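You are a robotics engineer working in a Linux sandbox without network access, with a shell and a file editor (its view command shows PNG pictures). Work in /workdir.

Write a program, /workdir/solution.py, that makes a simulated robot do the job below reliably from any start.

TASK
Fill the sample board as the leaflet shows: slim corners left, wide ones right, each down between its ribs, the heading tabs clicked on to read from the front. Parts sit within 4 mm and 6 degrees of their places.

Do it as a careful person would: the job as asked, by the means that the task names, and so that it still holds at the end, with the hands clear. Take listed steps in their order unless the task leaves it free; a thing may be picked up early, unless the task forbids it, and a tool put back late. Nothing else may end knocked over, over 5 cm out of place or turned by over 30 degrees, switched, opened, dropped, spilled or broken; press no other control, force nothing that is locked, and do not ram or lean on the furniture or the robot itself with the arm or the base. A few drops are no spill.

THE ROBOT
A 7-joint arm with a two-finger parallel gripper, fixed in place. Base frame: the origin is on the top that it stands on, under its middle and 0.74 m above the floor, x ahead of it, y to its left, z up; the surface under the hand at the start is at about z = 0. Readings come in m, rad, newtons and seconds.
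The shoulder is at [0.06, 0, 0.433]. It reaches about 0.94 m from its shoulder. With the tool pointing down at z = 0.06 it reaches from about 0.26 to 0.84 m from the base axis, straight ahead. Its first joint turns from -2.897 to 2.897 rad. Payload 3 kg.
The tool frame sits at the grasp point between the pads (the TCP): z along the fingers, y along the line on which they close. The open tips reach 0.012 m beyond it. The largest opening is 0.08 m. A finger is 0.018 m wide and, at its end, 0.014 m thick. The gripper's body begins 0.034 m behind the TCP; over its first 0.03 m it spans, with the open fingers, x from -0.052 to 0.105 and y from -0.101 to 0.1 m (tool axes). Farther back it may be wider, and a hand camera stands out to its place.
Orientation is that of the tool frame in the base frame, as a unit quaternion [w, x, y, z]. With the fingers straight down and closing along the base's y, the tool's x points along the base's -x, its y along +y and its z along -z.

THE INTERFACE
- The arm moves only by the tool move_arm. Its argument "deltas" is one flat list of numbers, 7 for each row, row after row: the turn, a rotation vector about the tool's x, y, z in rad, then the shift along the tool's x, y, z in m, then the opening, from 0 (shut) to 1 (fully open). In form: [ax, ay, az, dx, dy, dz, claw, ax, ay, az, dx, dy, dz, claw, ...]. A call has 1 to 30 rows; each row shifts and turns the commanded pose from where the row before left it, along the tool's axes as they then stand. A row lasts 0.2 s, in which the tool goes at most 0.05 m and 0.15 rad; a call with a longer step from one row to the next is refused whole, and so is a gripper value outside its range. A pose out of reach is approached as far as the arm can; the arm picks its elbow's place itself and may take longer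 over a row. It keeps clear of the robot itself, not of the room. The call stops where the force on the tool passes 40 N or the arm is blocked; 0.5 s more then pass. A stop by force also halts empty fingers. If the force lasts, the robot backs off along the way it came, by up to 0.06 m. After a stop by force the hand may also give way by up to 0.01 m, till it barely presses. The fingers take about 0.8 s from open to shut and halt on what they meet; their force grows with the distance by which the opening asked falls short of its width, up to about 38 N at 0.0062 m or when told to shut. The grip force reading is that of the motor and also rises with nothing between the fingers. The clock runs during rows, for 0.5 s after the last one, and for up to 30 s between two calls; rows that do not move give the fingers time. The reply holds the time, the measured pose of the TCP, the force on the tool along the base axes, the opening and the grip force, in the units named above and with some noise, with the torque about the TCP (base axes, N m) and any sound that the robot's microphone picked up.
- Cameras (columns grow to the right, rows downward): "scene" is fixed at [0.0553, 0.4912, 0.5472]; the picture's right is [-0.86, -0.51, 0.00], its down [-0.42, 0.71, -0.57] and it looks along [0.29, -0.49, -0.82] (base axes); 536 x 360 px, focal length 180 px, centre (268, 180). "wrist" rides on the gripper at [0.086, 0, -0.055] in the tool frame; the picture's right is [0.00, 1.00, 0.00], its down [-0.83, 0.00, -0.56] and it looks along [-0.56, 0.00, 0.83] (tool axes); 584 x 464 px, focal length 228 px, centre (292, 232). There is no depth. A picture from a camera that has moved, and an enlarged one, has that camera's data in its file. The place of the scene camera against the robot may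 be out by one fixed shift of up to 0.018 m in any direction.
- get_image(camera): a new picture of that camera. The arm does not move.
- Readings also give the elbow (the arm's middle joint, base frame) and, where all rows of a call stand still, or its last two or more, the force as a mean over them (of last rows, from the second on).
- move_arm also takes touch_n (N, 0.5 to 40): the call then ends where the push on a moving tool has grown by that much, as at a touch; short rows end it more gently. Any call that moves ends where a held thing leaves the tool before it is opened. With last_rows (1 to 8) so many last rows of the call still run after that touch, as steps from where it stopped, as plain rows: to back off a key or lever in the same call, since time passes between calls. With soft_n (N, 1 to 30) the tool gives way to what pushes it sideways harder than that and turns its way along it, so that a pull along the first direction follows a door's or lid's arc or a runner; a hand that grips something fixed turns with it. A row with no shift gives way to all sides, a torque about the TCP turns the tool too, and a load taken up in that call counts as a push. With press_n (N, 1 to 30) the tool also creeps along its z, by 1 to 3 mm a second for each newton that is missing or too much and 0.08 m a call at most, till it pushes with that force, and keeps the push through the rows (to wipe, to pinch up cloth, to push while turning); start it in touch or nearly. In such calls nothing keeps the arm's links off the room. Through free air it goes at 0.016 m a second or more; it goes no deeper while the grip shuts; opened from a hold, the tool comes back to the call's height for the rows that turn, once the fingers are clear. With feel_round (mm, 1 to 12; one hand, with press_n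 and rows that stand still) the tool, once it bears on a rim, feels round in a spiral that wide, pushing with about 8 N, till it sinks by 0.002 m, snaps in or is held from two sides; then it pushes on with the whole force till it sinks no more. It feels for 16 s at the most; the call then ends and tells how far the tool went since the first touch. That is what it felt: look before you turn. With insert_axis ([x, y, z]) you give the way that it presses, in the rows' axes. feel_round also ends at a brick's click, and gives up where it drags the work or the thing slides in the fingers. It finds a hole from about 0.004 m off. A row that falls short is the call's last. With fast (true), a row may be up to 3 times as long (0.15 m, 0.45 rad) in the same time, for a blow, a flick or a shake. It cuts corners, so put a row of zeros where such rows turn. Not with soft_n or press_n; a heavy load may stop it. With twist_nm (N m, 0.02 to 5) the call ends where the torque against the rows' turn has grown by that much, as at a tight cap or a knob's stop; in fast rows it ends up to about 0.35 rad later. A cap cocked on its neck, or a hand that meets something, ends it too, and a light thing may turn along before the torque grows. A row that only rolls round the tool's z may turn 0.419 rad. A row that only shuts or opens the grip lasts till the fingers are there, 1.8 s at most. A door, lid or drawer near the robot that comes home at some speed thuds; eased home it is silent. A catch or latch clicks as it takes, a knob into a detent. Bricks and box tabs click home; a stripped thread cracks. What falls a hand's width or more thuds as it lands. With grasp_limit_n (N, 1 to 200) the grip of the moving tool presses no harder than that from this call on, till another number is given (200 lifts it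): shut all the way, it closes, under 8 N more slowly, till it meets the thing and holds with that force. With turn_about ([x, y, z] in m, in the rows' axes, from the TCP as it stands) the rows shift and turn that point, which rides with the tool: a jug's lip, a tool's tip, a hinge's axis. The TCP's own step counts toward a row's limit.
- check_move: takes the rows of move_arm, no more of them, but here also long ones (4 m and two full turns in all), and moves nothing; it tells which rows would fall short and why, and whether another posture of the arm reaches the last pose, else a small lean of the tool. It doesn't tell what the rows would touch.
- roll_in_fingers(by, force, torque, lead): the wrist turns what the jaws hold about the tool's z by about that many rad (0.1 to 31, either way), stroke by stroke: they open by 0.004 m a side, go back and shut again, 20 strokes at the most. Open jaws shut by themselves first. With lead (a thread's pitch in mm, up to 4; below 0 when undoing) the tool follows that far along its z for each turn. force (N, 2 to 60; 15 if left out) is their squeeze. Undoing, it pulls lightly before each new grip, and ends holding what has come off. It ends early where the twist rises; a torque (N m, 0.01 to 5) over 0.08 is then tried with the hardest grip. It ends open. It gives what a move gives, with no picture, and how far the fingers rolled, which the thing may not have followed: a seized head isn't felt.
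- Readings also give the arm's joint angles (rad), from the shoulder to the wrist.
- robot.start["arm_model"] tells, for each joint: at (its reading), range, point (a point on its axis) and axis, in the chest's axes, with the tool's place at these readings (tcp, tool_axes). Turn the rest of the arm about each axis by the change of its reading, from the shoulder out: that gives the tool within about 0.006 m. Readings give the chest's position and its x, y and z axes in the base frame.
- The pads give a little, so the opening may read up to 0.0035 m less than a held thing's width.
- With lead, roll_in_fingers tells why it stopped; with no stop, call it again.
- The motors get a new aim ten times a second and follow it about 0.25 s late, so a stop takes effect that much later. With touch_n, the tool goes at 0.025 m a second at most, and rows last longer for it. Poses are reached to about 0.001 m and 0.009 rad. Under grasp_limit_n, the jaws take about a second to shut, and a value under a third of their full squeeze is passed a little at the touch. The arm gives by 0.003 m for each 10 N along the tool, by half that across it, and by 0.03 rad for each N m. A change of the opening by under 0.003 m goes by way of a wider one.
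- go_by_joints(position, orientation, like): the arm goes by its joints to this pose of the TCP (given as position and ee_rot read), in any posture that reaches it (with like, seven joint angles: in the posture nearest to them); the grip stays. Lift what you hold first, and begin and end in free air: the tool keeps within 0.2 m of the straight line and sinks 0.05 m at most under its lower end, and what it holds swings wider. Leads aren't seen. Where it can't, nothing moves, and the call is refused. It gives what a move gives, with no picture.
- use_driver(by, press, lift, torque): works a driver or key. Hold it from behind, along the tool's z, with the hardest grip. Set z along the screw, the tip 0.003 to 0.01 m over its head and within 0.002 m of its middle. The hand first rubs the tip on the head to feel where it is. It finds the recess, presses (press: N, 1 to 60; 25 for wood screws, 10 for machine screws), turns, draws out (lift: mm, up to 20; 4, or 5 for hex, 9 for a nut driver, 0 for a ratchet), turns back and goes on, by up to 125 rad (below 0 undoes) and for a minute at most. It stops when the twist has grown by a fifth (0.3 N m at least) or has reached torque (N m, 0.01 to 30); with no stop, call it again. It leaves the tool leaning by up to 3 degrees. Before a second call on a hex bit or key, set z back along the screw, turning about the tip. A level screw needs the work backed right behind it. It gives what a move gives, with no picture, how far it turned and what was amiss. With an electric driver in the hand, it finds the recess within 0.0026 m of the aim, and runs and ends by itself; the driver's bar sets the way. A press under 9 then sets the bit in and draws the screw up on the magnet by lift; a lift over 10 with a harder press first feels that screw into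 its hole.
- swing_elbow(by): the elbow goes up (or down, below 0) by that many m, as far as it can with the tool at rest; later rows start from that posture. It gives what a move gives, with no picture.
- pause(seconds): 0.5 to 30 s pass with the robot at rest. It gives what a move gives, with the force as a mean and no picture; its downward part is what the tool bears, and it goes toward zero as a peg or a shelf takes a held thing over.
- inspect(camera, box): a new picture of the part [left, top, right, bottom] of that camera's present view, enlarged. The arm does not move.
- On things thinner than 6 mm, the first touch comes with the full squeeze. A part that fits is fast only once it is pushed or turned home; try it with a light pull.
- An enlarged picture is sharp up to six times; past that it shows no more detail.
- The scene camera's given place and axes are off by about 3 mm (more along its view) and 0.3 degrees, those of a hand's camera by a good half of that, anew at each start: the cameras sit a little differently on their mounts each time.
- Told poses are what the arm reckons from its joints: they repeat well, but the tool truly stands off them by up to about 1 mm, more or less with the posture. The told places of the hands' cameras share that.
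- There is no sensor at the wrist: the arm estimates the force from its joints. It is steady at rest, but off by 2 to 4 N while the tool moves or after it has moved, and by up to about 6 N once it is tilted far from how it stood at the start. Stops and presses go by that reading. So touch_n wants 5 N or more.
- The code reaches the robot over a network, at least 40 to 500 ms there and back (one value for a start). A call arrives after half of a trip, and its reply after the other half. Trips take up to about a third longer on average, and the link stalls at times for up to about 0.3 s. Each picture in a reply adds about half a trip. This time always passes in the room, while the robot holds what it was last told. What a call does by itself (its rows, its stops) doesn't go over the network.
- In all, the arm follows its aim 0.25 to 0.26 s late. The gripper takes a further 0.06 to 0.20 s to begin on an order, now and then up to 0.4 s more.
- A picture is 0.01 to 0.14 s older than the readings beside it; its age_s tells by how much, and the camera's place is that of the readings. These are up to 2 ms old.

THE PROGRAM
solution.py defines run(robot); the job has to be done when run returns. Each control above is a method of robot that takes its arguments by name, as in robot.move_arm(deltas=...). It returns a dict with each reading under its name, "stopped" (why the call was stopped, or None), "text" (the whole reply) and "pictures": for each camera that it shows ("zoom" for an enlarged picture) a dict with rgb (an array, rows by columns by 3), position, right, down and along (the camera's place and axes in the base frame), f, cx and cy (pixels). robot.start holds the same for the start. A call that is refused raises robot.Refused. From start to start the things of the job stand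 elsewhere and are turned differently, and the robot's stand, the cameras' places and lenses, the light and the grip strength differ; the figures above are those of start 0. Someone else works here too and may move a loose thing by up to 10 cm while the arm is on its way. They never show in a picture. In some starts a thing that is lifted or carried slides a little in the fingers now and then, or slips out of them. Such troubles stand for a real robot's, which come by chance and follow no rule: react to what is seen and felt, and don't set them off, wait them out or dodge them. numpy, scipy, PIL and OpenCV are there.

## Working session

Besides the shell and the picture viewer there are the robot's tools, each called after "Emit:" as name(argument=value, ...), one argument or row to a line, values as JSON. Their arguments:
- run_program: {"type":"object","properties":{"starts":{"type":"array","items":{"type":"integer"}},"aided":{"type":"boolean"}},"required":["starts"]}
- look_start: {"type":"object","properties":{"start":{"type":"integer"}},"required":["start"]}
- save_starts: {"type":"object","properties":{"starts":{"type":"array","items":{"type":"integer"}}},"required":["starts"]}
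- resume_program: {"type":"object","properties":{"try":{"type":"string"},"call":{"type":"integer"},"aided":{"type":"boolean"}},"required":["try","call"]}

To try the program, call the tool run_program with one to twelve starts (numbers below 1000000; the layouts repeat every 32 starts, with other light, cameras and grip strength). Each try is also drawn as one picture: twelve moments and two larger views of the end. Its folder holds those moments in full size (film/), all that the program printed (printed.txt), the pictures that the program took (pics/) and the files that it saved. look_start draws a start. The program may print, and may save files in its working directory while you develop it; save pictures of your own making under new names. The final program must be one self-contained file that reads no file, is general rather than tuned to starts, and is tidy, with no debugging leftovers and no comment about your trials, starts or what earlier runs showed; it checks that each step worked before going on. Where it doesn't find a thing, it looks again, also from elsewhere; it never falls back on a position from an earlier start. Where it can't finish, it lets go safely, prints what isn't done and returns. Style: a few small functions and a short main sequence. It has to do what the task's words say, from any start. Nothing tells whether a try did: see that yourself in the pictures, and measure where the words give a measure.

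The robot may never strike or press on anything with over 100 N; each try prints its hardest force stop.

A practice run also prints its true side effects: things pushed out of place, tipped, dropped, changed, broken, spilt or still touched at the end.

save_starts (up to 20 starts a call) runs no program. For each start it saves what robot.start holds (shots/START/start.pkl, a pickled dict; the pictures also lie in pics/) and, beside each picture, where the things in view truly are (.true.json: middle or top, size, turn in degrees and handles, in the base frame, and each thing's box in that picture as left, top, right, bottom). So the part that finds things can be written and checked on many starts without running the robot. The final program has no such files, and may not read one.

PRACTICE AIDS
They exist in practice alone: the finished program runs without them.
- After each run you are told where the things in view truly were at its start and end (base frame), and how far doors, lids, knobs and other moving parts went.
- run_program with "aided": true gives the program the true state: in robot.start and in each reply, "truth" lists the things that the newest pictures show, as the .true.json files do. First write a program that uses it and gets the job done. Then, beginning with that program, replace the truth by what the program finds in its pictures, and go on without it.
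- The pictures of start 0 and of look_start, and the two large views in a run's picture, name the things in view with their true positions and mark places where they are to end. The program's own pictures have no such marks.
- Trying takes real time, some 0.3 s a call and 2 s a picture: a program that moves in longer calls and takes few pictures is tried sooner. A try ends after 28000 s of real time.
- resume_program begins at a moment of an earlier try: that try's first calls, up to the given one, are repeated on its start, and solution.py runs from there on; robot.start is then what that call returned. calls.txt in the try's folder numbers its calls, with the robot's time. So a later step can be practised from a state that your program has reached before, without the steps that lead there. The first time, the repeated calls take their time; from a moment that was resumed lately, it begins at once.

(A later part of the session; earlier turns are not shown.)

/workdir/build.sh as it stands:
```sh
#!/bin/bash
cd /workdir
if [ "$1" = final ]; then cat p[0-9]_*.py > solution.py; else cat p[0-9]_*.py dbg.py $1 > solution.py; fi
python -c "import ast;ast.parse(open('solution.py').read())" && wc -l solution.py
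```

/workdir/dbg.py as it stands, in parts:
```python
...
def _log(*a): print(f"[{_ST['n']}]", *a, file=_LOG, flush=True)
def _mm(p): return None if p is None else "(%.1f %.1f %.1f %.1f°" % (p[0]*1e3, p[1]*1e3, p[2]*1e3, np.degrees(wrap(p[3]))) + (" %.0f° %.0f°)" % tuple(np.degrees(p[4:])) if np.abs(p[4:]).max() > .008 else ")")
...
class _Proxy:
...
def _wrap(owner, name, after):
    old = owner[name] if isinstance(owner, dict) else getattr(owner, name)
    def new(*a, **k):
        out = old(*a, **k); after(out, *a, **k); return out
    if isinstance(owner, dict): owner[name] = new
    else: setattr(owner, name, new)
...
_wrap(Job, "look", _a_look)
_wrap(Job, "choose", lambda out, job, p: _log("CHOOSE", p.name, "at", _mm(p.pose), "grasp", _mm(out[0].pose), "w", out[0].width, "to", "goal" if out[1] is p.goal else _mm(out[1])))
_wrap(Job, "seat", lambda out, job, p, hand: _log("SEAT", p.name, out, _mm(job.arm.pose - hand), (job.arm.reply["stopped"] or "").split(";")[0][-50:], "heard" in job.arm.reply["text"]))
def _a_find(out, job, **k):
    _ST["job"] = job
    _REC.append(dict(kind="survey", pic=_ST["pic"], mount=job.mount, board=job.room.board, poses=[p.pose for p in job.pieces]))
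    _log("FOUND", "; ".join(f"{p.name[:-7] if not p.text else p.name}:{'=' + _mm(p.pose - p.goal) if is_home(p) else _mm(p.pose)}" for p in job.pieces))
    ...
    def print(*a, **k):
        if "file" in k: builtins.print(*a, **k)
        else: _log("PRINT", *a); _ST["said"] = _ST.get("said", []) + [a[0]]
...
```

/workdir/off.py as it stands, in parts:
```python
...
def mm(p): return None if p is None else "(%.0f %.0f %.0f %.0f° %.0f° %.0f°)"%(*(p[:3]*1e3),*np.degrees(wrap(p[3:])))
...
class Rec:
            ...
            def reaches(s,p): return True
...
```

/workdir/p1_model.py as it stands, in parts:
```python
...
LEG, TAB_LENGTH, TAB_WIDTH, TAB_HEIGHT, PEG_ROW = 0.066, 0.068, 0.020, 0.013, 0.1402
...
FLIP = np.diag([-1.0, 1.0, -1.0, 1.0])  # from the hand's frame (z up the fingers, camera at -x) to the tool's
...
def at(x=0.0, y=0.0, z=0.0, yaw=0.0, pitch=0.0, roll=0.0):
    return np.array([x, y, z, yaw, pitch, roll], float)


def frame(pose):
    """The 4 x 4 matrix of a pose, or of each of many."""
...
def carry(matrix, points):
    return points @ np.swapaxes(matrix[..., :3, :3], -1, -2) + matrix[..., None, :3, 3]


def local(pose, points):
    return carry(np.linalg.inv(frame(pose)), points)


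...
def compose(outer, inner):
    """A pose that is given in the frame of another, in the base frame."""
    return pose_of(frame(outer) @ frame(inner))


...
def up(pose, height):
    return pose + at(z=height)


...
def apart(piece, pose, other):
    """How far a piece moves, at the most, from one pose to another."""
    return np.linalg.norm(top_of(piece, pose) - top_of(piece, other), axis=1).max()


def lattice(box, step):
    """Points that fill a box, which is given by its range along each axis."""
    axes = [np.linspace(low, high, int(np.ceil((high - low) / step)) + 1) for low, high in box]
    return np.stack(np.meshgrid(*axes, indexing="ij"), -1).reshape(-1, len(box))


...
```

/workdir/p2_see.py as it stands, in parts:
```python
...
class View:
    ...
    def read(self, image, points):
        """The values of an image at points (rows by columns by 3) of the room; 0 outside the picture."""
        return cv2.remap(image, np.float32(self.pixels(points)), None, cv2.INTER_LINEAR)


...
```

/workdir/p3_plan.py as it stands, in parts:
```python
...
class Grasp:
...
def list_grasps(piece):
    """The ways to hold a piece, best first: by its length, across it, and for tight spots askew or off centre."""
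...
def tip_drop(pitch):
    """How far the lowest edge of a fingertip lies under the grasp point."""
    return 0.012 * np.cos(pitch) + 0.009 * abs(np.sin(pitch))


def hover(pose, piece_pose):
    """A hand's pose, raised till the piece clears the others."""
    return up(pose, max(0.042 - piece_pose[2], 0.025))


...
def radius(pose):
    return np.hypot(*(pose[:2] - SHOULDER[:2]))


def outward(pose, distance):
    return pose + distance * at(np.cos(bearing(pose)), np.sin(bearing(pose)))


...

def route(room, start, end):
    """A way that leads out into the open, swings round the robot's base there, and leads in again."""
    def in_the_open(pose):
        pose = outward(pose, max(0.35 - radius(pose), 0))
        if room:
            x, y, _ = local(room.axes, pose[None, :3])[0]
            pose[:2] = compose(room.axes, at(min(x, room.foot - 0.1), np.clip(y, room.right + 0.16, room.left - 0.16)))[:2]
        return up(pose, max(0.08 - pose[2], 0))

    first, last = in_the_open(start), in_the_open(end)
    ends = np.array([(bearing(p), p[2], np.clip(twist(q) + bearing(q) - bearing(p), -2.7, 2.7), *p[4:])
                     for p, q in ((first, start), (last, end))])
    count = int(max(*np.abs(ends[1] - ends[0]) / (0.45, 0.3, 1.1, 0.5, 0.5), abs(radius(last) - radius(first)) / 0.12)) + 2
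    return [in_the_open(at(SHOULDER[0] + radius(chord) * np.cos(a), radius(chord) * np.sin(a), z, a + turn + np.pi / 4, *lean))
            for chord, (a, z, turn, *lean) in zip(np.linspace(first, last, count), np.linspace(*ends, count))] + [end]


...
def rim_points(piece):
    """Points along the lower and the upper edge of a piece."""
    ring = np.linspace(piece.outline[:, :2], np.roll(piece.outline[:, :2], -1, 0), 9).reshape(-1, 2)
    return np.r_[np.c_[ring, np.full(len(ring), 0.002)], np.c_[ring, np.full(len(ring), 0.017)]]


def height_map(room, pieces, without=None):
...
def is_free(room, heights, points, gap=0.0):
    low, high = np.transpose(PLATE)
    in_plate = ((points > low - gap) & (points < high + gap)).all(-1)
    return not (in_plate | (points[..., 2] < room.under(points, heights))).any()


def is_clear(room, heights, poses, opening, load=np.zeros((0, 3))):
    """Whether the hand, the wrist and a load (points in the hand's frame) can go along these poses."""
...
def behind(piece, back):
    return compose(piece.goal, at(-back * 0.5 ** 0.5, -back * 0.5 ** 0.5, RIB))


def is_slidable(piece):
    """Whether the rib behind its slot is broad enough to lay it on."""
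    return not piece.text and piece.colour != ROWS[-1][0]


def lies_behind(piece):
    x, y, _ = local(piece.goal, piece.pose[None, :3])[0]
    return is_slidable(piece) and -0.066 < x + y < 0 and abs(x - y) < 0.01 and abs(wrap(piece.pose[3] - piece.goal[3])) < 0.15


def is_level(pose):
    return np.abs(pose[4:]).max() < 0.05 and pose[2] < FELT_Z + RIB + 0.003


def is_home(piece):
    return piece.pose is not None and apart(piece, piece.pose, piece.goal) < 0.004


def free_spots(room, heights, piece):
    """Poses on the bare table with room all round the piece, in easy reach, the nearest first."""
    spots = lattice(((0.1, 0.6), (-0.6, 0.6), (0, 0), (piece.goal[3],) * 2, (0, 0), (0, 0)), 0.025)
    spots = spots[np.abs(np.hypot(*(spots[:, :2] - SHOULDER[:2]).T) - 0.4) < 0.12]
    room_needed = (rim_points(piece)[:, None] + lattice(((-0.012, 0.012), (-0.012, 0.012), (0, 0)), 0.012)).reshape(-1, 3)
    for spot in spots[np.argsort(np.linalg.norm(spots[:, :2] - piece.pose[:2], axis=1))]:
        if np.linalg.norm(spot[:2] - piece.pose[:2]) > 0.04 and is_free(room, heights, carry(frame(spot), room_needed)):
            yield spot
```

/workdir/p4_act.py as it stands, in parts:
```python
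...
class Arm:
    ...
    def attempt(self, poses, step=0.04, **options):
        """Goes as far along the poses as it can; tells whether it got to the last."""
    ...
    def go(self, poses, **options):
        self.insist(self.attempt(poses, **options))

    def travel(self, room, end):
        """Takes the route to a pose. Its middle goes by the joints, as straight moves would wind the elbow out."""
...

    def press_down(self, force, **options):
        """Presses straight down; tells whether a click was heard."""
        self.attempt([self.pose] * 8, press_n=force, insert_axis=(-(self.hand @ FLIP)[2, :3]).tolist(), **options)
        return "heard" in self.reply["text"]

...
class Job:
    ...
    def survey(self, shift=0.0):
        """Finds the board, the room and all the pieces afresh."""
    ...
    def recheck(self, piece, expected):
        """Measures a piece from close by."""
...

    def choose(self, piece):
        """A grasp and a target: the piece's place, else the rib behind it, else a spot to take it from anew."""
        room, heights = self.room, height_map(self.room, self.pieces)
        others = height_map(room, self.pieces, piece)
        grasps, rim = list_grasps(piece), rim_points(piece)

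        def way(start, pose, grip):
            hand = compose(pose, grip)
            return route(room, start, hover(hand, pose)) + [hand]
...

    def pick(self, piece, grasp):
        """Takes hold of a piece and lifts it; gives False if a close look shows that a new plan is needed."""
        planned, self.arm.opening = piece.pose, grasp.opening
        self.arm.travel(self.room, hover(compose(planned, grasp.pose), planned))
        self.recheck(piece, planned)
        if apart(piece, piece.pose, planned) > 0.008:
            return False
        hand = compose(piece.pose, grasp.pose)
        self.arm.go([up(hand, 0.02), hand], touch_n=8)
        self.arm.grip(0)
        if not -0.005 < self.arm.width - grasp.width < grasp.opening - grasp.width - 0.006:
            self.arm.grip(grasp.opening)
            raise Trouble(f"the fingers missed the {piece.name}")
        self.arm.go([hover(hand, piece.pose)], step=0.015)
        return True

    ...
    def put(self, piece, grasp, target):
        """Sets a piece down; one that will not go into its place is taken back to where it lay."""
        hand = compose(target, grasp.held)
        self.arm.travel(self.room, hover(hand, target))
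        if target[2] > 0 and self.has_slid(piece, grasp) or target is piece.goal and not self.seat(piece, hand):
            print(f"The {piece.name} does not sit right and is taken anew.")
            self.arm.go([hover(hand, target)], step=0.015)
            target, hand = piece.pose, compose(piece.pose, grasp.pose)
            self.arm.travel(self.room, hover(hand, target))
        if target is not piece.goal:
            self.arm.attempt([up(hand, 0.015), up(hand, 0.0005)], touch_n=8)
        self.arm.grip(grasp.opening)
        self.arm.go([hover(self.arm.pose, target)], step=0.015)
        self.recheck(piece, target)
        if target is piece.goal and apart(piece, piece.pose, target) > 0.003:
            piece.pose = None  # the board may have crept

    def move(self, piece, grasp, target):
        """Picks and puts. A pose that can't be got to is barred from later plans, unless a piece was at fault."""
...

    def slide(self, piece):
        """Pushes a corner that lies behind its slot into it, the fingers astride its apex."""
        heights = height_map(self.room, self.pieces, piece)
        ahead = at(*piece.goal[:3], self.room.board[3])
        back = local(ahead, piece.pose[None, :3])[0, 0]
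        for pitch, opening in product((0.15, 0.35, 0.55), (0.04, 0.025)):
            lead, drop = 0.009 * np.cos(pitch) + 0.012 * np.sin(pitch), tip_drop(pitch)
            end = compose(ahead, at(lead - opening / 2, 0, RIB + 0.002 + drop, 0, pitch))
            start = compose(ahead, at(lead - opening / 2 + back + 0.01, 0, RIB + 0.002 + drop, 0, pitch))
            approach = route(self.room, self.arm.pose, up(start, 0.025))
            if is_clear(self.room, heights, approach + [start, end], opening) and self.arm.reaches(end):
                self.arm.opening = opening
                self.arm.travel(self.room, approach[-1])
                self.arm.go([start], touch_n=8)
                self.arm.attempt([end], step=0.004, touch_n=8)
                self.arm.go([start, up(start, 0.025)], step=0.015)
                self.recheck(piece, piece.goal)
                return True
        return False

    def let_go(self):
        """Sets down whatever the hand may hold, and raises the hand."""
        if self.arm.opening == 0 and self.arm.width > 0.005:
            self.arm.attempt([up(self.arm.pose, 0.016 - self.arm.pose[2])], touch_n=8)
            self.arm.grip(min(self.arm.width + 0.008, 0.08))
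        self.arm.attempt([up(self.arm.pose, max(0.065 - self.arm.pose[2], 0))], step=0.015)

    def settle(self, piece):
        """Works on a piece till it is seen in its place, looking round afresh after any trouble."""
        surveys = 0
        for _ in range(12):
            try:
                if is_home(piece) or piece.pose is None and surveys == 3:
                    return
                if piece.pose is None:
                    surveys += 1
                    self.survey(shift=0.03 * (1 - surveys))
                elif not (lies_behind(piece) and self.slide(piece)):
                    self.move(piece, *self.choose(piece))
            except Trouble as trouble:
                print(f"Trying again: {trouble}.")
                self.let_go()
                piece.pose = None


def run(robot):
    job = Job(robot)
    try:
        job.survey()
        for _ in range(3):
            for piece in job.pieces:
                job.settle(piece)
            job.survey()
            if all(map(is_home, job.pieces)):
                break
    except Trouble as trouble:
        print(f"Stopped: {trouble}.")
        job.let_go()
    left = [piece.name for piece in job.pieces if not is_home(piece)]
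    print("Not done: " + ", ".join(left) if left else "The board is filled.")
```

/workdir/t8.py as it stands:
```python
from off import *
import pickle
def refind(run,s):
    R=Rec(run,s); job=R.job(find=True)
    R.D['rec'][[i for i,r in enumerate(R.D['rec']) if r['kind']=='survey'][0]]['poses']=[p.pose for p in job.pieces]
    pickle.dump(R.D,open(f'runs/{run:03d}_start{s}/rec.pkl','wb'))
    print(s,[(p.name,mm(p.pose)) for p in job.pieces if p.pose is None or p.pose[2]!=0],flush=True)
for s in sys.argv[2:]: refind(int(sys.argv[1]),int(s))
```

```bash
cd /workdir && cp p3_plan.py old/p3_b.py && cp p4_act.py old/p4_b.py && python - <<'EOF'
s=open('p3_plan.py').read()
old=s[s.index('def route('):s.index('    first, last = in_the_open(start)')]
new='''def in_the_open(room, pose):
    """The nearest pose that is well clear of the robot's base, the walls and the leaflet."""
    pose = outward(pose, max(0.35 - radius(pose), 0))
    if room:
        x, y, _ = local(room.axes, pose[None, :3])[0]
        pose[:2] = compose(room.axes, at(min(x, room.foot - 0.1), np.clip(y, room.right + 0.16, room.left - 0.16)))[:2]
    return up(pose, max(0.08 - pose[2], 0))


def route(room, start, end):
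    """A way that leads out into the open, swings round the robot's base there, and leads in again."""
'''
s=s.replace(old,new).replace("in_the_open(start), in_the_open(end)","in_the_open(room, start), in_the_open(room, end)").replace("[in_the_open(at(SH","[in_the_open(room, at(SH")
old=s[s.index('def free_spots('):]
new='''class Planner:
    """Finds the next move for one piece."""

    def __init__(self, room, pieces, piece, arm):
        self.room, self.piece, self.arm, self.rim = room, piece, arm, rim_points(piece)
        self.heights, self.others = height_map(room, pieces), height_map(room, pieces, piece)
        self.can_take = cache(self.can_take)

    def way(self, start, pose, grip):
        hand = compose(pose, grip)
        return route(self.room, start, hover(hand, pose)) + [hand]

    def can_take(self, grasp):
        way = self.way(self.arm.pose, self.piece.pose, grasp.pose)
        load = local(grasp.held, self.rim if self.piece.pose[2] == 0 else self.rim[:0])
        return (is_clear(self.room, self.heights, way, grasp.opening)
                and is_clear(self.room, self.others, way[-3:], grasp.width, load) and self.arm.reaches(way[-1]))

    def can_hold(self, grasp, pose):
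        way = self.way(self.arm.pose, pose, grasp.held)
        return is_clear(self.room, self.others, way[-3:], grasp.opening, local(grasp.held, self.rim)) and self.arm.reaches(way[-1])

    def can_bring(self, grasp, target):
        lifted = hover(compose(self.piece.pose, grasp.pose), self.piece.pose)
        return self.can_take(grasp) and self.can_hold(grasp, target) and is_clear(
            self.room, self.others, [lifted] + self.way(lifted, target, grasp.held), grasp.width, local(grasp.held, self.rim))

    def free_spots(self):
        """Poses on the bare table with room all round the piece, in easy reach, the nearest first."""
        spots = lattice(((0.1, 0.6), (-0.6, 0.6), (0, 0), (self.piece.goal[3],) * 2, (0, 0), (0, 0)), 0.025)
        gaps = np.linalg.norm(spots[:, :2] - self.piece.pose[:2], axis=1)
        room_needed = (self.rim[:, None] + lattice(((-0.012, 0.012), (-0.012, 0.012), (0, 0)), 0.012)).reshape(-1, 3)
        for spot in spots[np.argsort(gaps)][np.sort(gaps) > 0.04]:
            if 0.28 < radius(spot) < 0.52 and is_free(self.room, self.others, carry(frame(spot), room_needed)):
                yield spot

    def lift(self):
        """A grasp and a target: the piece's place, else the rib behind it, else a spot to take it from anew."""
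        piece, grasps = self.piece, list_grasps(self.piece)
        targets = [piece.goal] + [behind(piece, back) for back in (0.012, 0.02, 0.027, 0.034, 0.041) if is_slidable(piece)]
        endings = [(grasp, target) for target in targets for grasp in grasps if grasp.lengthwise]
        for grasp, target in endings:
            if is_level(piece.pose) and self.can_bring(grasp, target):
                return grasp, target
        firsts = list(islice(filter(self.can_take, grasps), 4))
        seconds = list(islice((grasp for grasp, target in endings if firsts and self.can_hold(grasp, target)), 3))
        for spot in self.free_spots():
            if any(self.can_hold(second, spot) for second in seconds) or (firsts and not seconds and piece.pose[2] > 0):
                for first in firsts:
                    if self.can_bring(first, spot):
                        return first, spot
        return None

    def stroke(self, shift, sides):
        """A pose from which a fingertip on the piece's top can shift it so; side 0 is with the fingers shut."""
        piece, w = self.piece, self.piece.width
        spots = [(x, 0, TAB_HEIGHT) for x in (0, 0.024, -0.024)] if piece.text else [(0.012, 0.012, 0.016)]
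        turns = sorted(np.arange(-np.pi, np.pi, np.pi / 12), key=abs)
        for side, spot, pitch, turn in product(sides, carry(frame(piece.pose), np.array(spots)), (0.3, 0.55, 0, 0.8), turns):
            hand = compose(at(*spot, piece.pose[3] - piece.slot[3] + turn), at(0.006 * np.sin(pitch), 0.047 * side, tip_drop(pitch), 0, pitch))
            opening = 0.08 * abs(side)
            if (is_clear(self.room, self.others, [hand + shift, hand], opening)
                    and is_clear(self.room, self.others, route(self.room, self.arm.pose, up(hand, 0.03)), opening)
                    and self.arm.reaches(hand) and self.arm.reaches(hand + shift)):
                return hand, opening, shift
        return None

    def drag(self):
        """A stroke that draws a piece on the table towards the open."""
        x, y = (in_the_open(self.room, self.piece.pose) - self.piece.pose)[:2]
        for heading in np.arctan2(y, x) + np.array([0, 0.4, -0.4, 0.8, -0.8]):
            shift = 0.08 * at(np.cos(heading), np.sin(heading))
            if is_free(self.room, self.others, carry(frame(self.piece.pose + np.linspace(0, shift, 9)), self.rim)):
                return self.stroke(shift, (0, 1, -1))
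        return None
'''
s=s.replace(old,new)
open('p3_plan.py','w').write(s)

s=open('p4_act.py').read()
s=s.replace(s[s.index('    def choose(self, piece):'):s.index('    def pick(self')],'')
s=s.replace('''    def press_down(self, force, **options):
        """Presses straight down; tells whether a click was heard."""
        self.attempt([self.pose] * 8, press_n=force, insert_axis=(-(self.hand @ FLIP)[2, :3]).tolist(), **options)
''','''    def press_down(self, force, shift=at(), **options):
        """Presses straight down, moving by a shift meanwhile; tells whether a click was heard."""
        down = -(self.hand @ FLIP)[2, :3]
        self.attempt(np.linspace(self.pose, self.pose + shift, 8), press_n=force, insert_axis=down.tolist(), **options)
''')
old=s[s.index('    def slide(self, piece):'):s.index('    def let_go(self):')]
new='''    def wipe(self, piece, hand, opening, shift):
        """Shifts a piece with a fingertip on its top."""
        self.arm.opening = opening
        self.arm.travel(self.room, up(hand, 0.03))
        self.arm.go([up(hand, 0.005)])
        self.arm.press_down(6)
        self.arm.press_down(6, shift)
        self.arm.go([up(self.arm.pose, 0.03)], step=0.015)

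    def advance(self, piece):
        """Makes the next move for a piece; gives False if there is none."""
        planner = Planner(self.room, self.pieces, piece, self.arm)
        if lies_behind(piece) and (plan := planner.stroke((piece.goal - piece.pose) * (1, 1, 0, 0, 0, 0), (0,))):
            self.wipe(piece, *plan)
            self.recheck(piece, piece.goal)
        elif plan := planner.lift():
            self.move(piece, *plan)
        elif piece.pose[2] == 0 and (plan := planner.drag()):
            self.wipe(piece, *plan)
            piece.pose = None
        return bool(plan)

'''
s=s.replace(old,new)
old=s[s.index('    def settle(self'):s.index('def run(robot)')]
new='''    def settle(self, piece):
        """Works on a piece till it is seen in its place, looking round afresh after any trouble."""
        for _ in range(8):
            try:
                for shift in (0, 0.03, -0.03):
                    if piece.pose is None:
                        self.survey(shift)
                if piece.pose is None or is_home(piece) or not self.advance(piece):
                    return
            except Trouble as trouble:
                print(f"Trying again: {trouble}.")
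                self.let_go()
                piece.pose = None


'''
s=s.replace(old,new)
s=s.replace('''        if target is piece.goal and apart(piece, piece.pose, target) > 0.003:
            piece.pose = None  # the board may have crept
''','''        if target is piece.goal and apart(piece, piece.pose, target) > 0.003:
            piece.pose = None  # the board may have crept
''')
open('p4_act.py','w').write(s)
s=open('dbg.py').read()
old=s[s.index('_wrap(Job, "choose"'):s.index('_wrap(Job, "seat"')]
new='''_wrap(Planner, "lift", lambda out, pl: _log("CHOOSE", pl.piece.name, "at", _mm(pl.piece.pose), *(("grasp", _mm(out[0].pose), "w", out[0].width, "to", "goal" if out[1] is pl.piece.goal else _mm(out[1])) if out else ("NO WAY",))))
_wrap(Planner, "stroke", lambda out, pl, *a: _log("CHOOSE stroke", pl.piece.name, "at", _mm(pl.piece.pose), *((_mm(out[0]), out[1], _mm(out[2])) if out else ("NO WAY",))))
'''
s=s.replace(old,new).replace("def _a_find(out, job, **k):","def _a_find(out, job, *a, **k):")
open('dbg.py','w').write(s)
EOF
cat > t7.py <<'EOF'
from off import *
def dry(run,s):
    job=Rec(run,s).job(); print('START',s,mm(job.room.board),[p.name for p in job.pieces if p.pose is None or p.pose[2]!=0],flush=True)
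    for p in job.pieces:
        if p.pose is None: continue
        for k in range(5):
            t0=time.time(); P=Planner(job.room,job.pieces,p,job.arm)
            if lies_behind(p):
                plan=P.stroke((p.goal-p.pose)*(1,1,0,0,0,0),(0,)); print('      slide',plan and mm(plan[0])); break
            plan=P.lift()
            if plan:
                g,T=plan
                if T is not p.goal and (V or T[2]>0): print('   ',p.name,mm(p.pose),'grasp',mm(g.pose),'->',mm(T) if T[2]==0 else 'behind %.0f'%(np.linalg.norm((T-p.goal)[:2])*1e3),'%.1fs'%(time.time()-t0))
                p.pose=T
                if T is p.goal: break
            else:
                plan=P.drag(); print('    DRAG',p.name,mm(p.pose),plan and (mm(plan[0]),plan[1],mm(plan[2])),'%.1fs'%(time.time()-t0))
                if not plan: break
                p.pose=p.pose+plan[2]
        else: print('    LOOP',p.name)
        p.pose=p.goal
V=0
for s in sys.argv[2:]: dry(int(sys.argv[1]),int(s))
EOF
python t7.py 16 0 1 2 3 4 6 7 8 9 10 11 12
```

```text
START 0 (349 234 0 3° 0° 0°) []
START 1 (293 235 0 1° 0° 0°) []
    wide red corner (250 475 0 136° 0° 0°) grasp (33 1 21 -90° 32° 0°) -> behind 34 0.3s
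      slide (223 126 49 1° 17° 0°)
START 2 (364 285 0 -3° 0° 0°) []
    DRAG medium tab (674 564 0 -92° 0° 0°) ('(671 590 28 148° 46° 0°)', 0.0, '(-80 -0 0 0° 0° 0°)') 0.9s
START 3 (347 -163 0 -49° 0° 0°) []
START 4 (307 233 0 0° 0° 0°) []
    wide red corner (555 503 0 131° 0° 0°) grasp (33 1 21 -90° 32° 0°) -> behind 20 0.4s
      slide (222 125 49 0° 17° 0°)
START 6 (330 135 0 -1° 0° 0°) []
    wide red corner (559 406 0 139° 0° 0°) grasp (33 8 21 -90° 32° 0°) -> behind 12 0.3s
      slide (236 29 50 -1° 32° 0°)
START 7 (344 332 0 -1° 0° 0°) []
    DRAG medium black corner (215 89 0 128° 0° 0°) ('(201 91 31 -7° 32° 0°)', 0.0, '(79 10 0 0° 0° 0°)') 1.5s
    wide red corner (541 586 0 137° 0° 0°) grasp (4 33 18 -180° 0° 0°) -> behind 12 0.3s
      slide (250 226 49 -1° 17° 0°)
START 8 (353 296 0 -1° 0° 0°) []
START 9 (303 249 0 1° 0° 0°) []
    wide red corner (200 500 0 136° 0° 0°) grasp (33 1 21 -90° 32° 0°) -> behind 20 0.2s
      slide (220 140 49 1° 17° 0°)
START 10 (272 278 0 4° 0° 0°) []
    wide red corner (125 500 0 139° 0° 0°) grasp (33 2 20 -90° 17° 0°) -> behind 27 0.2s
      slide (203 165 49 4° 17° 0°)
    DRAG medium tab (615 557 0 -106° 0° 0°) ('(612 560 28 134° 46° 0°)', 0.0, '(-80 -0 0 0° 0° 0°)') 0.9s
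START 11 (335 141 0 -5° 0° 0°) []
    wide red corner (552 416 0 130° 0° 0°) grasp (33 8 21 -90° 32° 0°) -> behind 12 0.3s
      slide (235 41 50 -5° 32° 0°)
START 12 (358 35 0 4° 0° 0°) []
```

```bash
cd /workdir && ./build.sh
```

```text
1013 solution.py
```

Emit:
run_program(
  starts=[10,7,2,5],
  aided=true,
)

```text
start 10: the program ran to its end; ended at 2530 s after 1829 calls; force stops 2, the hardest at 40 N; side effects: none; picture: runs/017_start10/film.png
truly, at the start (base frame, m): sample board middle [0.272, 0.28, 0.011], turned -86.0 degrees; slim black corner sample middle [0.229, 0.032, 0.009], turned -93.0 degrees; slim white corner sample middle [0.315, 0.53, 0.009], turned -93.0 degrees; slim gold corner sample middle [0.292, -0.113, 0.009], turned -93.0 degrees; slim brown corner sample middle [0.169, 0.688, 0.009], turned -102.0 degrees; slim red corner sample middle [0.393, 0.54, 0.009], turned -93.0 degrees; medium black corner sample middle [0.212, -0.084, 0.009], turned -86.0 degrees; medium white corner sample middle [0.214, 0.532, 0.009], turned 174.0 degrees; medium gold corner sample middle [0.391, 0.657, 0.009], turned -90.0 degrees; medium brown corner sample middle [0.391, 0.034, 0.009], turned -89.0 degrees; medium red corner sample middle [0.321, 0.037, 0.009], turned -94.0 degrees; wide black corner sample middle [0.397, -0.09, 0.009], turned -86.0 degrees; wide white corner sample middle [0.319, 0.658, 0.009], turned -92.0 degrees; wide gold corner sample middle [0.459, 0.033, 0.009], turned -87.0 degrees; wide brown corner sample middle [0.47, 0.693, 0.009], turned -94.0 degrees; wide red corner sample middle [0.459, 0.534, 0.009], turned -89.0 degrees
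truly, at the end (base frame, m): sample board middle [0.274, 0.279, 0.011], turned -86.0 degrees; slim black corner sample middle [0.354, 0.393, 0.023], turned -86.0 degrees; slim white corner sample middle [0.302, 0.389, 0.023], turned -86.0 degrees; slim gold corner sample middle [0.252, 0.385, 0.023], turned -86.0 degrees; slim brown corner sample middle [0.2, 0.382, 0.023], turned -87.0 degrees; slim red corner sample middle [0.15, 0.379, 0.023], turned -86.0 degrees; medium black corner sample middle [0.359, 0.284, 0.023], turned -86.0 degrees; medium white corner sample middle [0.307, 0.281, 0.023], turned -86.0 degrees; medium gold corner sample middle [0.257, 0.277, 0.023], turned -86.0 degrees; medium brown corner sample middle [0.207, 0.275, 0.023], turned -87.0 degrees; medium red corner sample middle [0.156, 0.271, 0.023], turned -86.0 degrees; wide black corner sample middle [0.364, 0.177, 0.023], turned -86.0 degrees; wide white corner sample middle [0.313, 0.173, 0.023], turned -86.0 degrees; wide gold corner sample middle [0.263, 0.17, 0.023], turned -86.0 degrees; wide brown corner sample middle [0.212, 0.166, 0.023], turned -87.0 degrees; wide red corner sample middle [0.161, 0.163, 0.023], turned -87.0 degrees
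29 prints; last: Not done: slim tab, wide tab

start 7: the program ran to its end; ended at 2266 s after 2228 calls; force stops 0; side effects: none; picture: runs/017_start7/film.png
truly, at the start (base frame, m): sample board middle [0.344, 0.331, 0.011], turned -91.0 degrees; slim black corner sample middle [0.298, 0.095, 0.009], turned -90.0 degrees; slim white corner sample middle [0.356, 0.581, 0.009], turned -107.0 degrees; slim gold corner sample middle [0.268, -0.081, 0.009], turned -60.0 degrees; slim brown corner sample middle [0.278, 0.703, 0.009], turned -68.0 degrees; slim red corner sample middle [0.443, 0.583, 0.009], turned -87.0 degrees; medium black corner sample middle [0.184, 0.092, 0.009], turned -96.0 degrees; medium white corner sample middle [0.244, 0.585, 0.009], turned -88.0 degrees; medium gold corner sample middle [0.441, 0.707, 0.009], turned -90.0 degrees; medium brown corner sample middle [0.441, 0.084, 0.009], turned -89.0 degrees; medium red corner sample middle [0.371, 0.087, 0.009], turned -94.0 degrees; wide black corner sample middle [0.453, -0.057, 0.009], turned -100.0 degrees; wide white corner sample middle [0.369, 0.708, 0.009], turned -92.0 degrees; wide gold corner sample middle [0.509, 0.083, 0.009], turned -87.0 degrees; wide brown corner sample middle [0.521, 0.698, 0.009], turned -83.0 degrees; wide red corner sample middle [0.509, 0.584, 0.009], turned -89.0 degrees
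truly, at the end (base frame, m): sample board middle [0.347, 0.33, 0.011], turned -92.0 degrees; slim black corner sample middle [0.436, 0.435, 0.023], turned -92.0 degrees; slim white corner sample middle [0.385, 0.437, 0.023], turned -91.0 degrees; slim gold corner sample middle [0.334, 0.438, 0.023], turned -92.0 degrees; slim brown corner sample middle [0.284, 0.44, 0.023], turned -92.0 degrees; slim red corner sample middle [0.233, 0.442, 0.023], turned -92.0 degrees; medium black corner sample middle [0.433, 0.327, 0.023], turned -92.0 degrees; medium white corner sample middle [0.38, 0.329, 0.023], turned -92.0 degrees; medium gold corner sample middle [0.33, 0.33, 0.023], turned -92.0 degrees; medium brown corner sample middle [0.278, 0.332, 0.023], turned -91.0 degrees; medium red corner sample middle [0.228, 0.334, 0.023], turned -92.0 degrees; wide black corner sample middle [0.427, 0.22, 0.023], turned -91.0 degrees; wide white corner sample middle [0.376, 0.221, 0.023], turned -92.0 degrees; wide gold corner sample middle [0.325, 0.222, 0.023], turned -92.0 degrees; wide brown corner sample middle [0.274, 0.224, 0.023], turned -91.0 degrees; wide red corner sample middle [0.222, 0.225, 0.023], turned -92.0 degrees
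13 prints; last: Not done: slim tab, wide tab

start 2: the program ran to its end; ended at 4101 s after 2876 calls; force stops 16, the hardest at 40 N; side effects: none; picture: runs/017_start2/film.png
truly, at the start (base frame, m): sample board middle [0.363, 0.286, 0.011], turned -93.0 degrees; slim black corner sample middle [0.3, 0.036, 0.009], turned -86.0 degrees; slim white corner sample middle [0.358, 0.535, 0.009], turned -79.0 degrees; slim gold corner sample middle [0.285, -0.13, 0.009], turned -103.0 degrees; slim brown corner sample middle [0.3, 0.691, 0.009], turned -97.0 degrees; slim red corner sample middle [0.442, 0.535, 0.009], turned -88.0 degrees; medium black corner sample middle [0.204, -0.002, 0.009], turned -63.0 degrees; medium white corner sample middle [0.201, 0.55, 0.009], turned -128.0 degrees; medium gold corner sample middle [0.441, 0.657, 0.009], turned -90.0 degrees; medium brown corner sample middle [0.441, 0.034, 0.009], turned -89.0 degrees; medium red corner sample middle [0.371, 0.037, 0.009], turned -94.0 degrees; wide black corner sample middle [0.452, -0.098, 0.009], turned -99.0 degrees; wide white corner sample middle [0.369, 0.658, 0.009], turned -92.0 degrees; wide gold corner sample middle [0.51, 0.018, 0.009], turned -88.0 degrees; wide brown corner sample middle [0.518, 0.698, 0.009], turned -88.0 degrees; wide red corner sample middle [0.509, 0.534, 0.009], turned -89.0 degrees
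truly, at the end (base frame, m): sample board middle [0.344, 0.28, 0.011], turned -91.0 degrees; slim black corner sample middle [0.432, 0.387, 0.023], turned -91.0 degrees; slim white corner sample middle [0.382, 0.388, 0.023], turned -91.0 degrees; slim gold corner sample middle [0.331, 0.389, 0.023], turned -91.0 degrees; slim brown corner sample middle [0.28, 0.39, 0.023], turned -91.0 degrees; slim red corner sample middle [0.229, 0.391, 0.023], turned -91.0 degrees; medium black corner sample middle [0.428, 0.279, 0.023], turned -91.0 degrees; medium white corner sample middle [0.377, 0.279, 0.023], turned -91.0 degrees; medium gold corner sample middle [0.327, 0.281, 0.023], turned -91.0 degrees; medium brown corner sample middle [0.276, 0.282, 0.023], turned -91.0 degrees; medium red corner sample middle [0.225, 0.283, 0.023], turned -91.0 degrees; wide black corner sample middle [0.424, 0.171, 0.023], turned -91.0 degrees; wide white corner sample middle [0.374, 0.172, 0.023], turned -91.0 degrees; wide gold corner sample middle [0.324, 0.173, 0.023], turned -91.0 degrees; wide brown corner sample middle [0.148, 0.316, 0.009], turned -90.0 degrees; wide red corner sample middle [0.222, 0.175, 0.023], turned -91.0 degrees
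30 prints; last: Not done: slim white corner, medium white corner, wide brown corner, wide white corner, medium tab

start 5: the program ran to its end; ended at 1876 s after 1463 calls; force stops 1, the hardest at 40 N; side effects: none; picture: runs/017_start5/film.png
truly, at the start (base frame, m): sample board middle [0.367, -0.073, 0.011], turned -91.0 degrees; slim white corner sample middle [0.305, 0.172, 0.009], turned -106.0 degrees; slim brown corner sample middle [0.257, 0.336, 0.009], turned -95.0 degrees; slim red corner sample middle [0.427, 0.184, 0.009], turned -69.0 degrees; medium white corner sample middle [0.197, 0.188, 0.009], turned -123.0 degrees; medium gold corner sample middle [0.445, 0.325, 0.009], turned -90.0 degrees; wide white corner sample middle [0.369, 0.308, 0.009], turned -92.0 degrees; wide gold corner sample middle [0.509, -0.317, 0.009], turned -87.0 degrees; wide brown corner sample middle [0.529, 0.309, 0.009], turned -92.0 degrees; wide red corner sample middle [0.509, 0.184, 0.009], turned -89.0 degrees; blue heading tab middle [0.623, 0.213, 0.007], turned -82.0 degrees; orange heading tab middle [0.643, -0.346, 0.007], turned 59.0 degrees; sample board leaflet middle [0.644, -0.065, 0.133], turned -90.0 degrees
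truly, at the end (base frame, m): sample board middle [0.33, -0.073, 0.011], turned -90.0 degrees; slim black corner sample middle [0.412, 0.035, 0.028], turned -111.0 degrees; slim white corner sample middle [0.365, 0.035, 0.023], turned -90.0 degrees; slim gold corner sample middle [0.314, 0.035, 0.023], turned -90.0 degrees; slim brown corner sample middle [0.263, 0.035, 0.023], turned -90.0 degrees; slim red corner sample middle [0.213, 0.035, 0.023], turned -90.0 degrees; medium black corner sample middle [0.415, -0.074, 0.023], turned -90.0 degrees; medium white corner sample middle [0.363, -0.073, 0.023], turned -90.0 degrees; medium gold corner sample middle [0.312, -0.073, 0.023], turned -90.0 degrees; medium brown corner sample middle [0.261, -0.073, 0.023], turned -91.0 degrees; medium red corner sample middle [0.212, -0.073, 0.023], turned -90.0 degrees; wide black corner sample middle [0.413, -0.182, 0.023], turned -90.0 degrees; wide white corner sample middle [0.361, -0.181, 0.023], turned -90.0 degrees; wide gold corner sample middle [0.31, -0.181, 0.023], turned -90.0 degrees; wide brown corner sample middle [0.259, -0.181, 0.023], turned -90.0 degrees; wide red corner sample middle [0.209, -0.181, 0.023], turned -90.0 degrees
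22 prints; last: Not done: slim red corner, slim brown corner, slim gold corner, slim white corner, slim black corner, medium red corner, medium brown corner, medium gold corner, medium white corner, medium black corner, wide red corner, wide brown corner, wide gold corner, wide white corner, wide black corner, slim tab, medium tab, wide tab
```

```bash
cd /workdir && cat > lg.sh <<'EOF'
#!/bin/bash
# lg.sh RUN START : the events of a try
grep -E "PRINT|ALERT|NO WAY|stroke|SEAT.*False|CAL|cpu|Traceback|Error|stopped|blocked|40 N" runs/$(printf %03d $1)_start$2/log.txt | sed -E 's/CAL \[[^]]*\]/CAL/' | cut -c1-${3:-170}
EOF
chmod +x lg.sh; ./lg.sh 17 7; echo; ./lg.sh 17 10 | head -70
```

```text
[21] CAL (343.9 332.4 0.0 -0.8°) 0.09
[56] SEAT slim red corner True (-0.5 -0.4 -0.7 0.1°)  False
[76] SEAT slim brown corner True (0.4 -0.4 0.1 -0.2°)  False
[98] SEAT slim gold corner True (0.5 0.9 2.1 -0.3° -0° -1°)  False
[112]   move_arm 1  [362.0, 600.4, 73.1] w0.0 F [-0.0, -2.0, -0.0] q4 1.62 side -1 t148 stopped in row 1: the held thing left the tool 
[112] PRINT Trying again: stopped in row 1: the held thing left the tool.
[136] CAL (344.0 332.5 0.0 -0.6°) 0.071
[172] SEAT slim white corner True (1.1 -0.1 0.0 -0.1°)  False
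[194]   move_arm 8 {'press_n': 10, 'feel_round': 4} [436.5, 455.0, 31.7] w65.1 F [3.0, -4.0, 2.0] q4 1.92 side -1 t272 stopped in row 8: it sank and bears again, or is he
[194] SEAT slim black corner True (5.3 -3.7 -0.3 -1.3°) it sank and bears again, or is held from two sides False
[220] CAL (346.5 330.7 0.0 -1.6°) 0.077
[249]   go_by_joints 0 {'position': [0.32204927676883005, 0.23201331113738513, 0.08], 'orientation': [0.00048787595563243394, -0.36244808630646563, 0.932002620903165, 0.0
[249] PRINT Trying again: the held thing left the tool.
[272] CAL (346.7 330.8 0.0 -1.6°) 0.082
[306] SEAT medium red corner True (0.4 0.0 -0.8 -0.3°)  False
[326] SEAT medium brown corner True (0.5 -0.0 0.2 0.1°)  False
[351] CAL (346.6 330.6 0.0 -1.4°) 0.134
[397]   move_arm 8 {'press_n': 10, 'feel_round': 4} [330.8, 310.2, 34.5] w65.1 F [0.0, -2.0, 2.0] q4 2.50 side -118 t569 stopped in row 8: it sank and bears again, or is 
[397] SEAT medium gold corner True (0.8 -2.2 0.4 -0.4°) it sank and bears again, or is held from two sides False
[417] SEAT medium white corner True (1.0 0.4 1.1 -0.3°)  False
[420] CHOOSE medium black corner at (214.8 89.0 0.0 128.6°) NO WAY
[422] CHOOSE stroke medium black corner at (214.8 89.0 0.0 128.6°) (201.1 90.6 30.9 -6.4° 32° 0°) 0.0 (79.4 9.7 0.0 0.0°)
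[451] CAL (346.5 331.1 0.0 -1.6°) 0.081
[481] PRINT Trying again: the arm fell short.
[503] CAL (346.6 331.1 0.0 -1.6°) 0.149
[522] CHOOSE medium black corner at (220.2 90.0 0.0 127.8°) NO WAY
[524] CHOOSE stroke medium black corner at (220.2 90.0 0.0 127.8°) (206.4 91.7 30.9 -7.2° 32° 0°) 0.0 (79.5 8.9 0.0 0.0°)
[552] CAL (346.4 331.3 0.0 -1.5°) 0.097
[610]   move_arm 8 {'press_n': 10, 'feel_round': 4} [434.6, 345.1, 31.5] w65.1 F [0.0, -2.0, 3.0] q4 2.21 side 2 t878 stopped in row 8: it sank and bears again, or is hel
[610] SEAT medium black corner True (3.7 -1.2 -0.5 -0.7°) it sank and bears again, or is held from two sides False
[644] CHOOSE stroke wide red corner at (263.9 231.1 18.5 136.3°) (248.7 230.8 48.6 1.3° 17° 0°) 0.0 (-9.7 -5.4 -0.0 0.0°)
[737] SEAT wide brown corner True (0.6 -0.5 2.4 -0.0°)  False
[762] CAL (347.3 330.8 0.0 -1.7°) 0.083
[797] SEAT wide gold corner True (0.6 -0.3 0.0 0.1°)  False
[822] SEAT wide white corner True (0.2 0.0 -0.4 -0.0°)  False
[842] SEAT wide black corner True (1.3 0.2 0.4 0.1°)  False
[911] CAL (347.3 330.6 0.0 -1.6°) 0.099
[1063] CHOOSE medium tab at (610.9 629.3 0.0 -66.8°) NO WAY
[1179] CHOOSE stroke medium tab at (610.9 629.3 0.0 -66.8°) (566.6 645.1 27.1 -111.8° 17° 0°) 0.08 (-80.0 -0.1 0.0 0.0°)
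[1213] CAL (347.4 330.7 0.0 -1.7°) 0.089
[1488]   move_arm 8 {'press_n': 25, 'feel_round': 4} [486.9, 325.5, 29.1] w67.7 F [-0.0, -2.0, 1.0] q4 2.12 side 3 t1430 stopped in row 8: it sank and bears again, or is 
[1513] CAL (347.2 330.5 0.0 -1.7°) 0.078
[1569] PRINT The wide tab does not sit right and is taken anew.
[1592] PRINT The wide tab does not sit right and is taken anew.
[1610]   move_arm 3  [574.1, 2.8, 57.2] w0.0 F [1.0, -0.0, -1.0] q4 2.24 side 1 t1591 stopped in row 3: the held thing left the tool 
[1610] PRINT Trying again: stopped in row 3: the held thing left the tool.
[1632] CAL (347.1 330.8 0.0 -1.7°) 0.091
[1664] PRINT The wide tab does not sit right and is taken anew.
[1670]   move_arm 2 {'touch_n': 8} [573.7, 3.7, 15.4] w67.7 F [-0.0, -1.0, 1.0] q4 2.18 side 1 t1687 stopped in row 2: the force on the tool changed by as much as was ask
[1687] PRINT The wide tab does not sit right and is taken anew.
[1710] PRINT The wide tab does not sit right and is taken anew.
[1716]   move_arm 2 {'touch_n': 8} [573.8, 6.8, 15.5] w67.3 F [-2.0, -2.0, 2.0] q4 2.17 side -1 t1740 stopped in row 2: the force on the tool changed by as much as was as
[1731]   go_by_joints 0 {'position': [0.45079780032816, 0.21863042217692769, 0.08], 'orientation': [0.0, 0.014966129337543115, 0.999888001214462, 0.0], 'like': [0.5100667
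[1731] PRINT Trying again: the held thing left the tool.
[1753] CAL (347.4 330.5 0.0 -1.7°) 0.112
[1797]   move_arm 3 {'touch_n': 8} [491.3, 434.6, 34.1] w54.8 F [-1.0, -1.0, 1.0] q4 1.94 side -14 t1840 stopped in row 3: the force on the tool changed by as much as was
[1797] PRINT Trying again: stopped in row 3: the force on the tool changed by as much as was asked.
[1822] CAL (347.1 330.8 0.0 -1.6°) 0.098
[1869] PRINT Trying again: the slim tab is not where it was.
[1894] CAL (347.2 330.6 0.0 -1.5°) 0.109
[2052] CAL (347.3 330.8 0.0 -1.7°) 0.091
[2210] CAL (347.2 330.8 0.0 -1.6°) 0.094
[2228] PRINT Not done: slim tab, wide tab
[2228] cpu 614.784235329

[23] CAL (272.0 278.6 0.0 4.4°) 0.078
[58]   move_arm 8 {'press_n': 8} [146.2, 396.8, 31.2] w65.5 F [0.0, -1.0, 0.0] q4 2.53 side 0 t92 stopped in row 8: the force on the tool passed its limit at 40 N (the re
[58] SEAT slim red corner True (0.5 0.4 -0.8 -0.3°) mit at 40 N (the readings are from after the stop) False
[79] SEAT slim brown corner True (0.4 0.3 -0.8 0.4°)  False
[106] CAL (272.0 278.6 0.0 4.4°) 0.088
[141] SEAT slim gold corner True (0.6 0.5 -0.7 0.2°)  False
[161] SEAT slim white corner True (0.0 0.5 -0.6 0.2°)  False
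[181] SEAT slim black corner True (0.2 0.4 -0.0 0.3°)  False
[207] SEAT medium red corner True (0.4 0.6 -0.6 -0.1°)  False
[234] SEAT medium brown corner True (-0.0 -0.2 -0.1 -0.4°)  False
[258] SEAT medium gold corner True (0.3 -0.1 0.9 -0.2°)  False
[281] SEAT medium white corner True (0.5 0.8 0.3 -0.1°)  False
[292]   move_arm 5  [268.2, -80.0, 68.8] w79.4 F [-0.0, -0.0, -1.0] q4 2.97 side -34 t389 stopped in row 5: the arm was blocked (forearm on something outside) the forearm
[292] ALERT the forearm leant on something, up to 59 N
[292] PRINT Trying again: stopped in row 5: the arm was blocked (forearm on something outside).
[317] CAL (272.2 278.4 0.0 4.4°) 0.096
[377] SEAT medium black corner True (0.9 0.5 -0.5 0.2°)  False
[403] CAL (272.1 278.4 0.0 4.3°) 0.066
[492] PRINT Trying again: the arm fell short.
[516] CAL (272.2 278.6 0.0 4.3°) 0.079
[536] CHOOSE stroke wide red corner at (218.3 164.8 20.0 139.2°) (203.2 163.7 50.1 4.2° 17° 0°) 0.0 (-27.1 -0.7 -0.0 0.0°)
[545] PRINT Trying again: the wide red corner is not where it was.
[569] CAL (272.1 278.5 0.0 4.4°) 0.11
[589] CHOOSE stroke wide red corner at (207.1 162.7 20.0 137.8°) (191.9 162.0 50.1 2.8° 17° -0°) 0.0 (-15.9 1.3 -0.0 0.0°)
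[598] PRINT Trying again: the wide red corner is not where it was.
[622] CAL (272.1 278.6 0.0 4.3°) 0.075
[642] CHOOSE stroke wide red corner at (192.4 164.5 18.3 138.1°) (177.2 164.2 48.4 18.1° 17° 0°) 0.0 (-1.4 -0.3 -0.0 0.0°)
[652] PRINT Trying again: the wide red corner is not where it was.
[676] CAL (272.0 278.6 0.0 4.4°) 0.076
[722] SEAT wide brown corner True (0.8 -0.3 2.2 -0.1°)  False
[742] SEAT wide gold corner True (0.3 0.9 -0.8 -0.1°)  False
[764] SEAT wide white corner True (0.9 0.3 0.9 0.3°)  False
[784] SEAT wide black corner True (0.5 -0.0 -0.3 -0.1°)  False
[809] CAL (272.1 278.7 0.0 4.3°) 0.117
[870] CAL (271.7 278.0 0.0 4.2°) 0.161
[888] CHOOSE medium tab at (614.9 556.5 0.0 -107.5°) NO WAY
[905] CHOOSE stroke medium tab at (614.9 556.5 0.0 -107.5°) (570.1 570.7 25.0 -107.5°) 0.08 (-80.0 -0.3 0.0 0.0°)
[913]   move_arm 8 {'press_n': 6} [527.9, 571.6, 24.0] w79.9 F [-1.0, -1.0, 1.0] q4 1.14 side -7 t1291 stopped in row 7: the force on the tool passed its limit at 40 N (t
[939] CAL (272.0 278.2 0.0 4.2°) 0.138
[1041] CAL (271.9 278.0 0.0 4.2°) 0.114
[1098] PRINT The wide tab does not sit right and is taken anew.
[1121] PRINT The wide tab does not sit right and is taken anew.
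[1144] PRINT The wide tab does not sit right and is taken anew.
[1167] PRINT The wide tab does not sit right and is taken anew.
[1190] PRINT The wide tab does not sit right and is taken anew.
[1196]   move_arm 2 {'touch_n': 8} [574.8, -56.7, 16.8] w67.7 F [-2.0, -2.0, -0.0] q4 2.17 side -3 t1681 stopped in row 2: the force on the tool changed by as much as was
[1213] PRINT The wide tab does not sit right and is taken anew.
[1236] PRINT The wide tab does not sit right and is taken anew.
[1267] CAL (272.1 277.8 0.0 4.3°) 0.101
[1287] CHOOSE stroke wide white corner at (343.4 175.3 18.0 139.8°) (328.2 174.1 48.1 4.8° 17° 0°) 0.0 (-0.8 -0.6 -0.0 0.0°)
[1363] CAL (273.7 277.5 0.0 3.8°) 0.102
[1395] PRINT The wide tab does not sit right and is taken anew.
[1418] PRINT The wide tab does not sit right and is taken anew.
[1441] PRINT The wide tab does not sit right and is taken anew.
[1464] PRINT The wide tab does not sit right and is taken anew.
[1470]   move_arm 2 {'touch_n': 8} [574.7, -64.7, 15.4] w67.7 F [-1.0, -1.0, 0.0] q4 2.16 side 2 t2060 stopped in row 2: the force on the tool changed by as much as was a
[1487] PRINT The wide tab does not sit right and is taken anew.
[1510] PRINT The wide tab does not sit right and is taken anew.
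[1533] PRINT The wide tab does not sit right and is taken anew.
[1556] PRINT The wide tab does not sit right and is taken anew.
[1587] CAL (273.6 277.5 0.0 4.0°) 0.126
[1605] CHOOSE wide white corner at (343.1 174.8 18.0 139.5°) NO WAY
[1619] PRINT The wide tab does not sit right and is taken anew.
[1642] PRINT The wide tab does not sit right and is taken anew.
[1665] PRINT The wide tab does not sit right and is taken anew.
[1688] PRINT The wide tab does not sit right and is taken anew.
[1711] PRINT The wide tab does not sit right and is taken anew.
[1734] PRINT The wide tab does not sit right and is taken anew.
[1757] PRINT The wide tab does not sit right and is taken anew.
[1780] PRINT The wide tab does not sit right and is taken anew.
```

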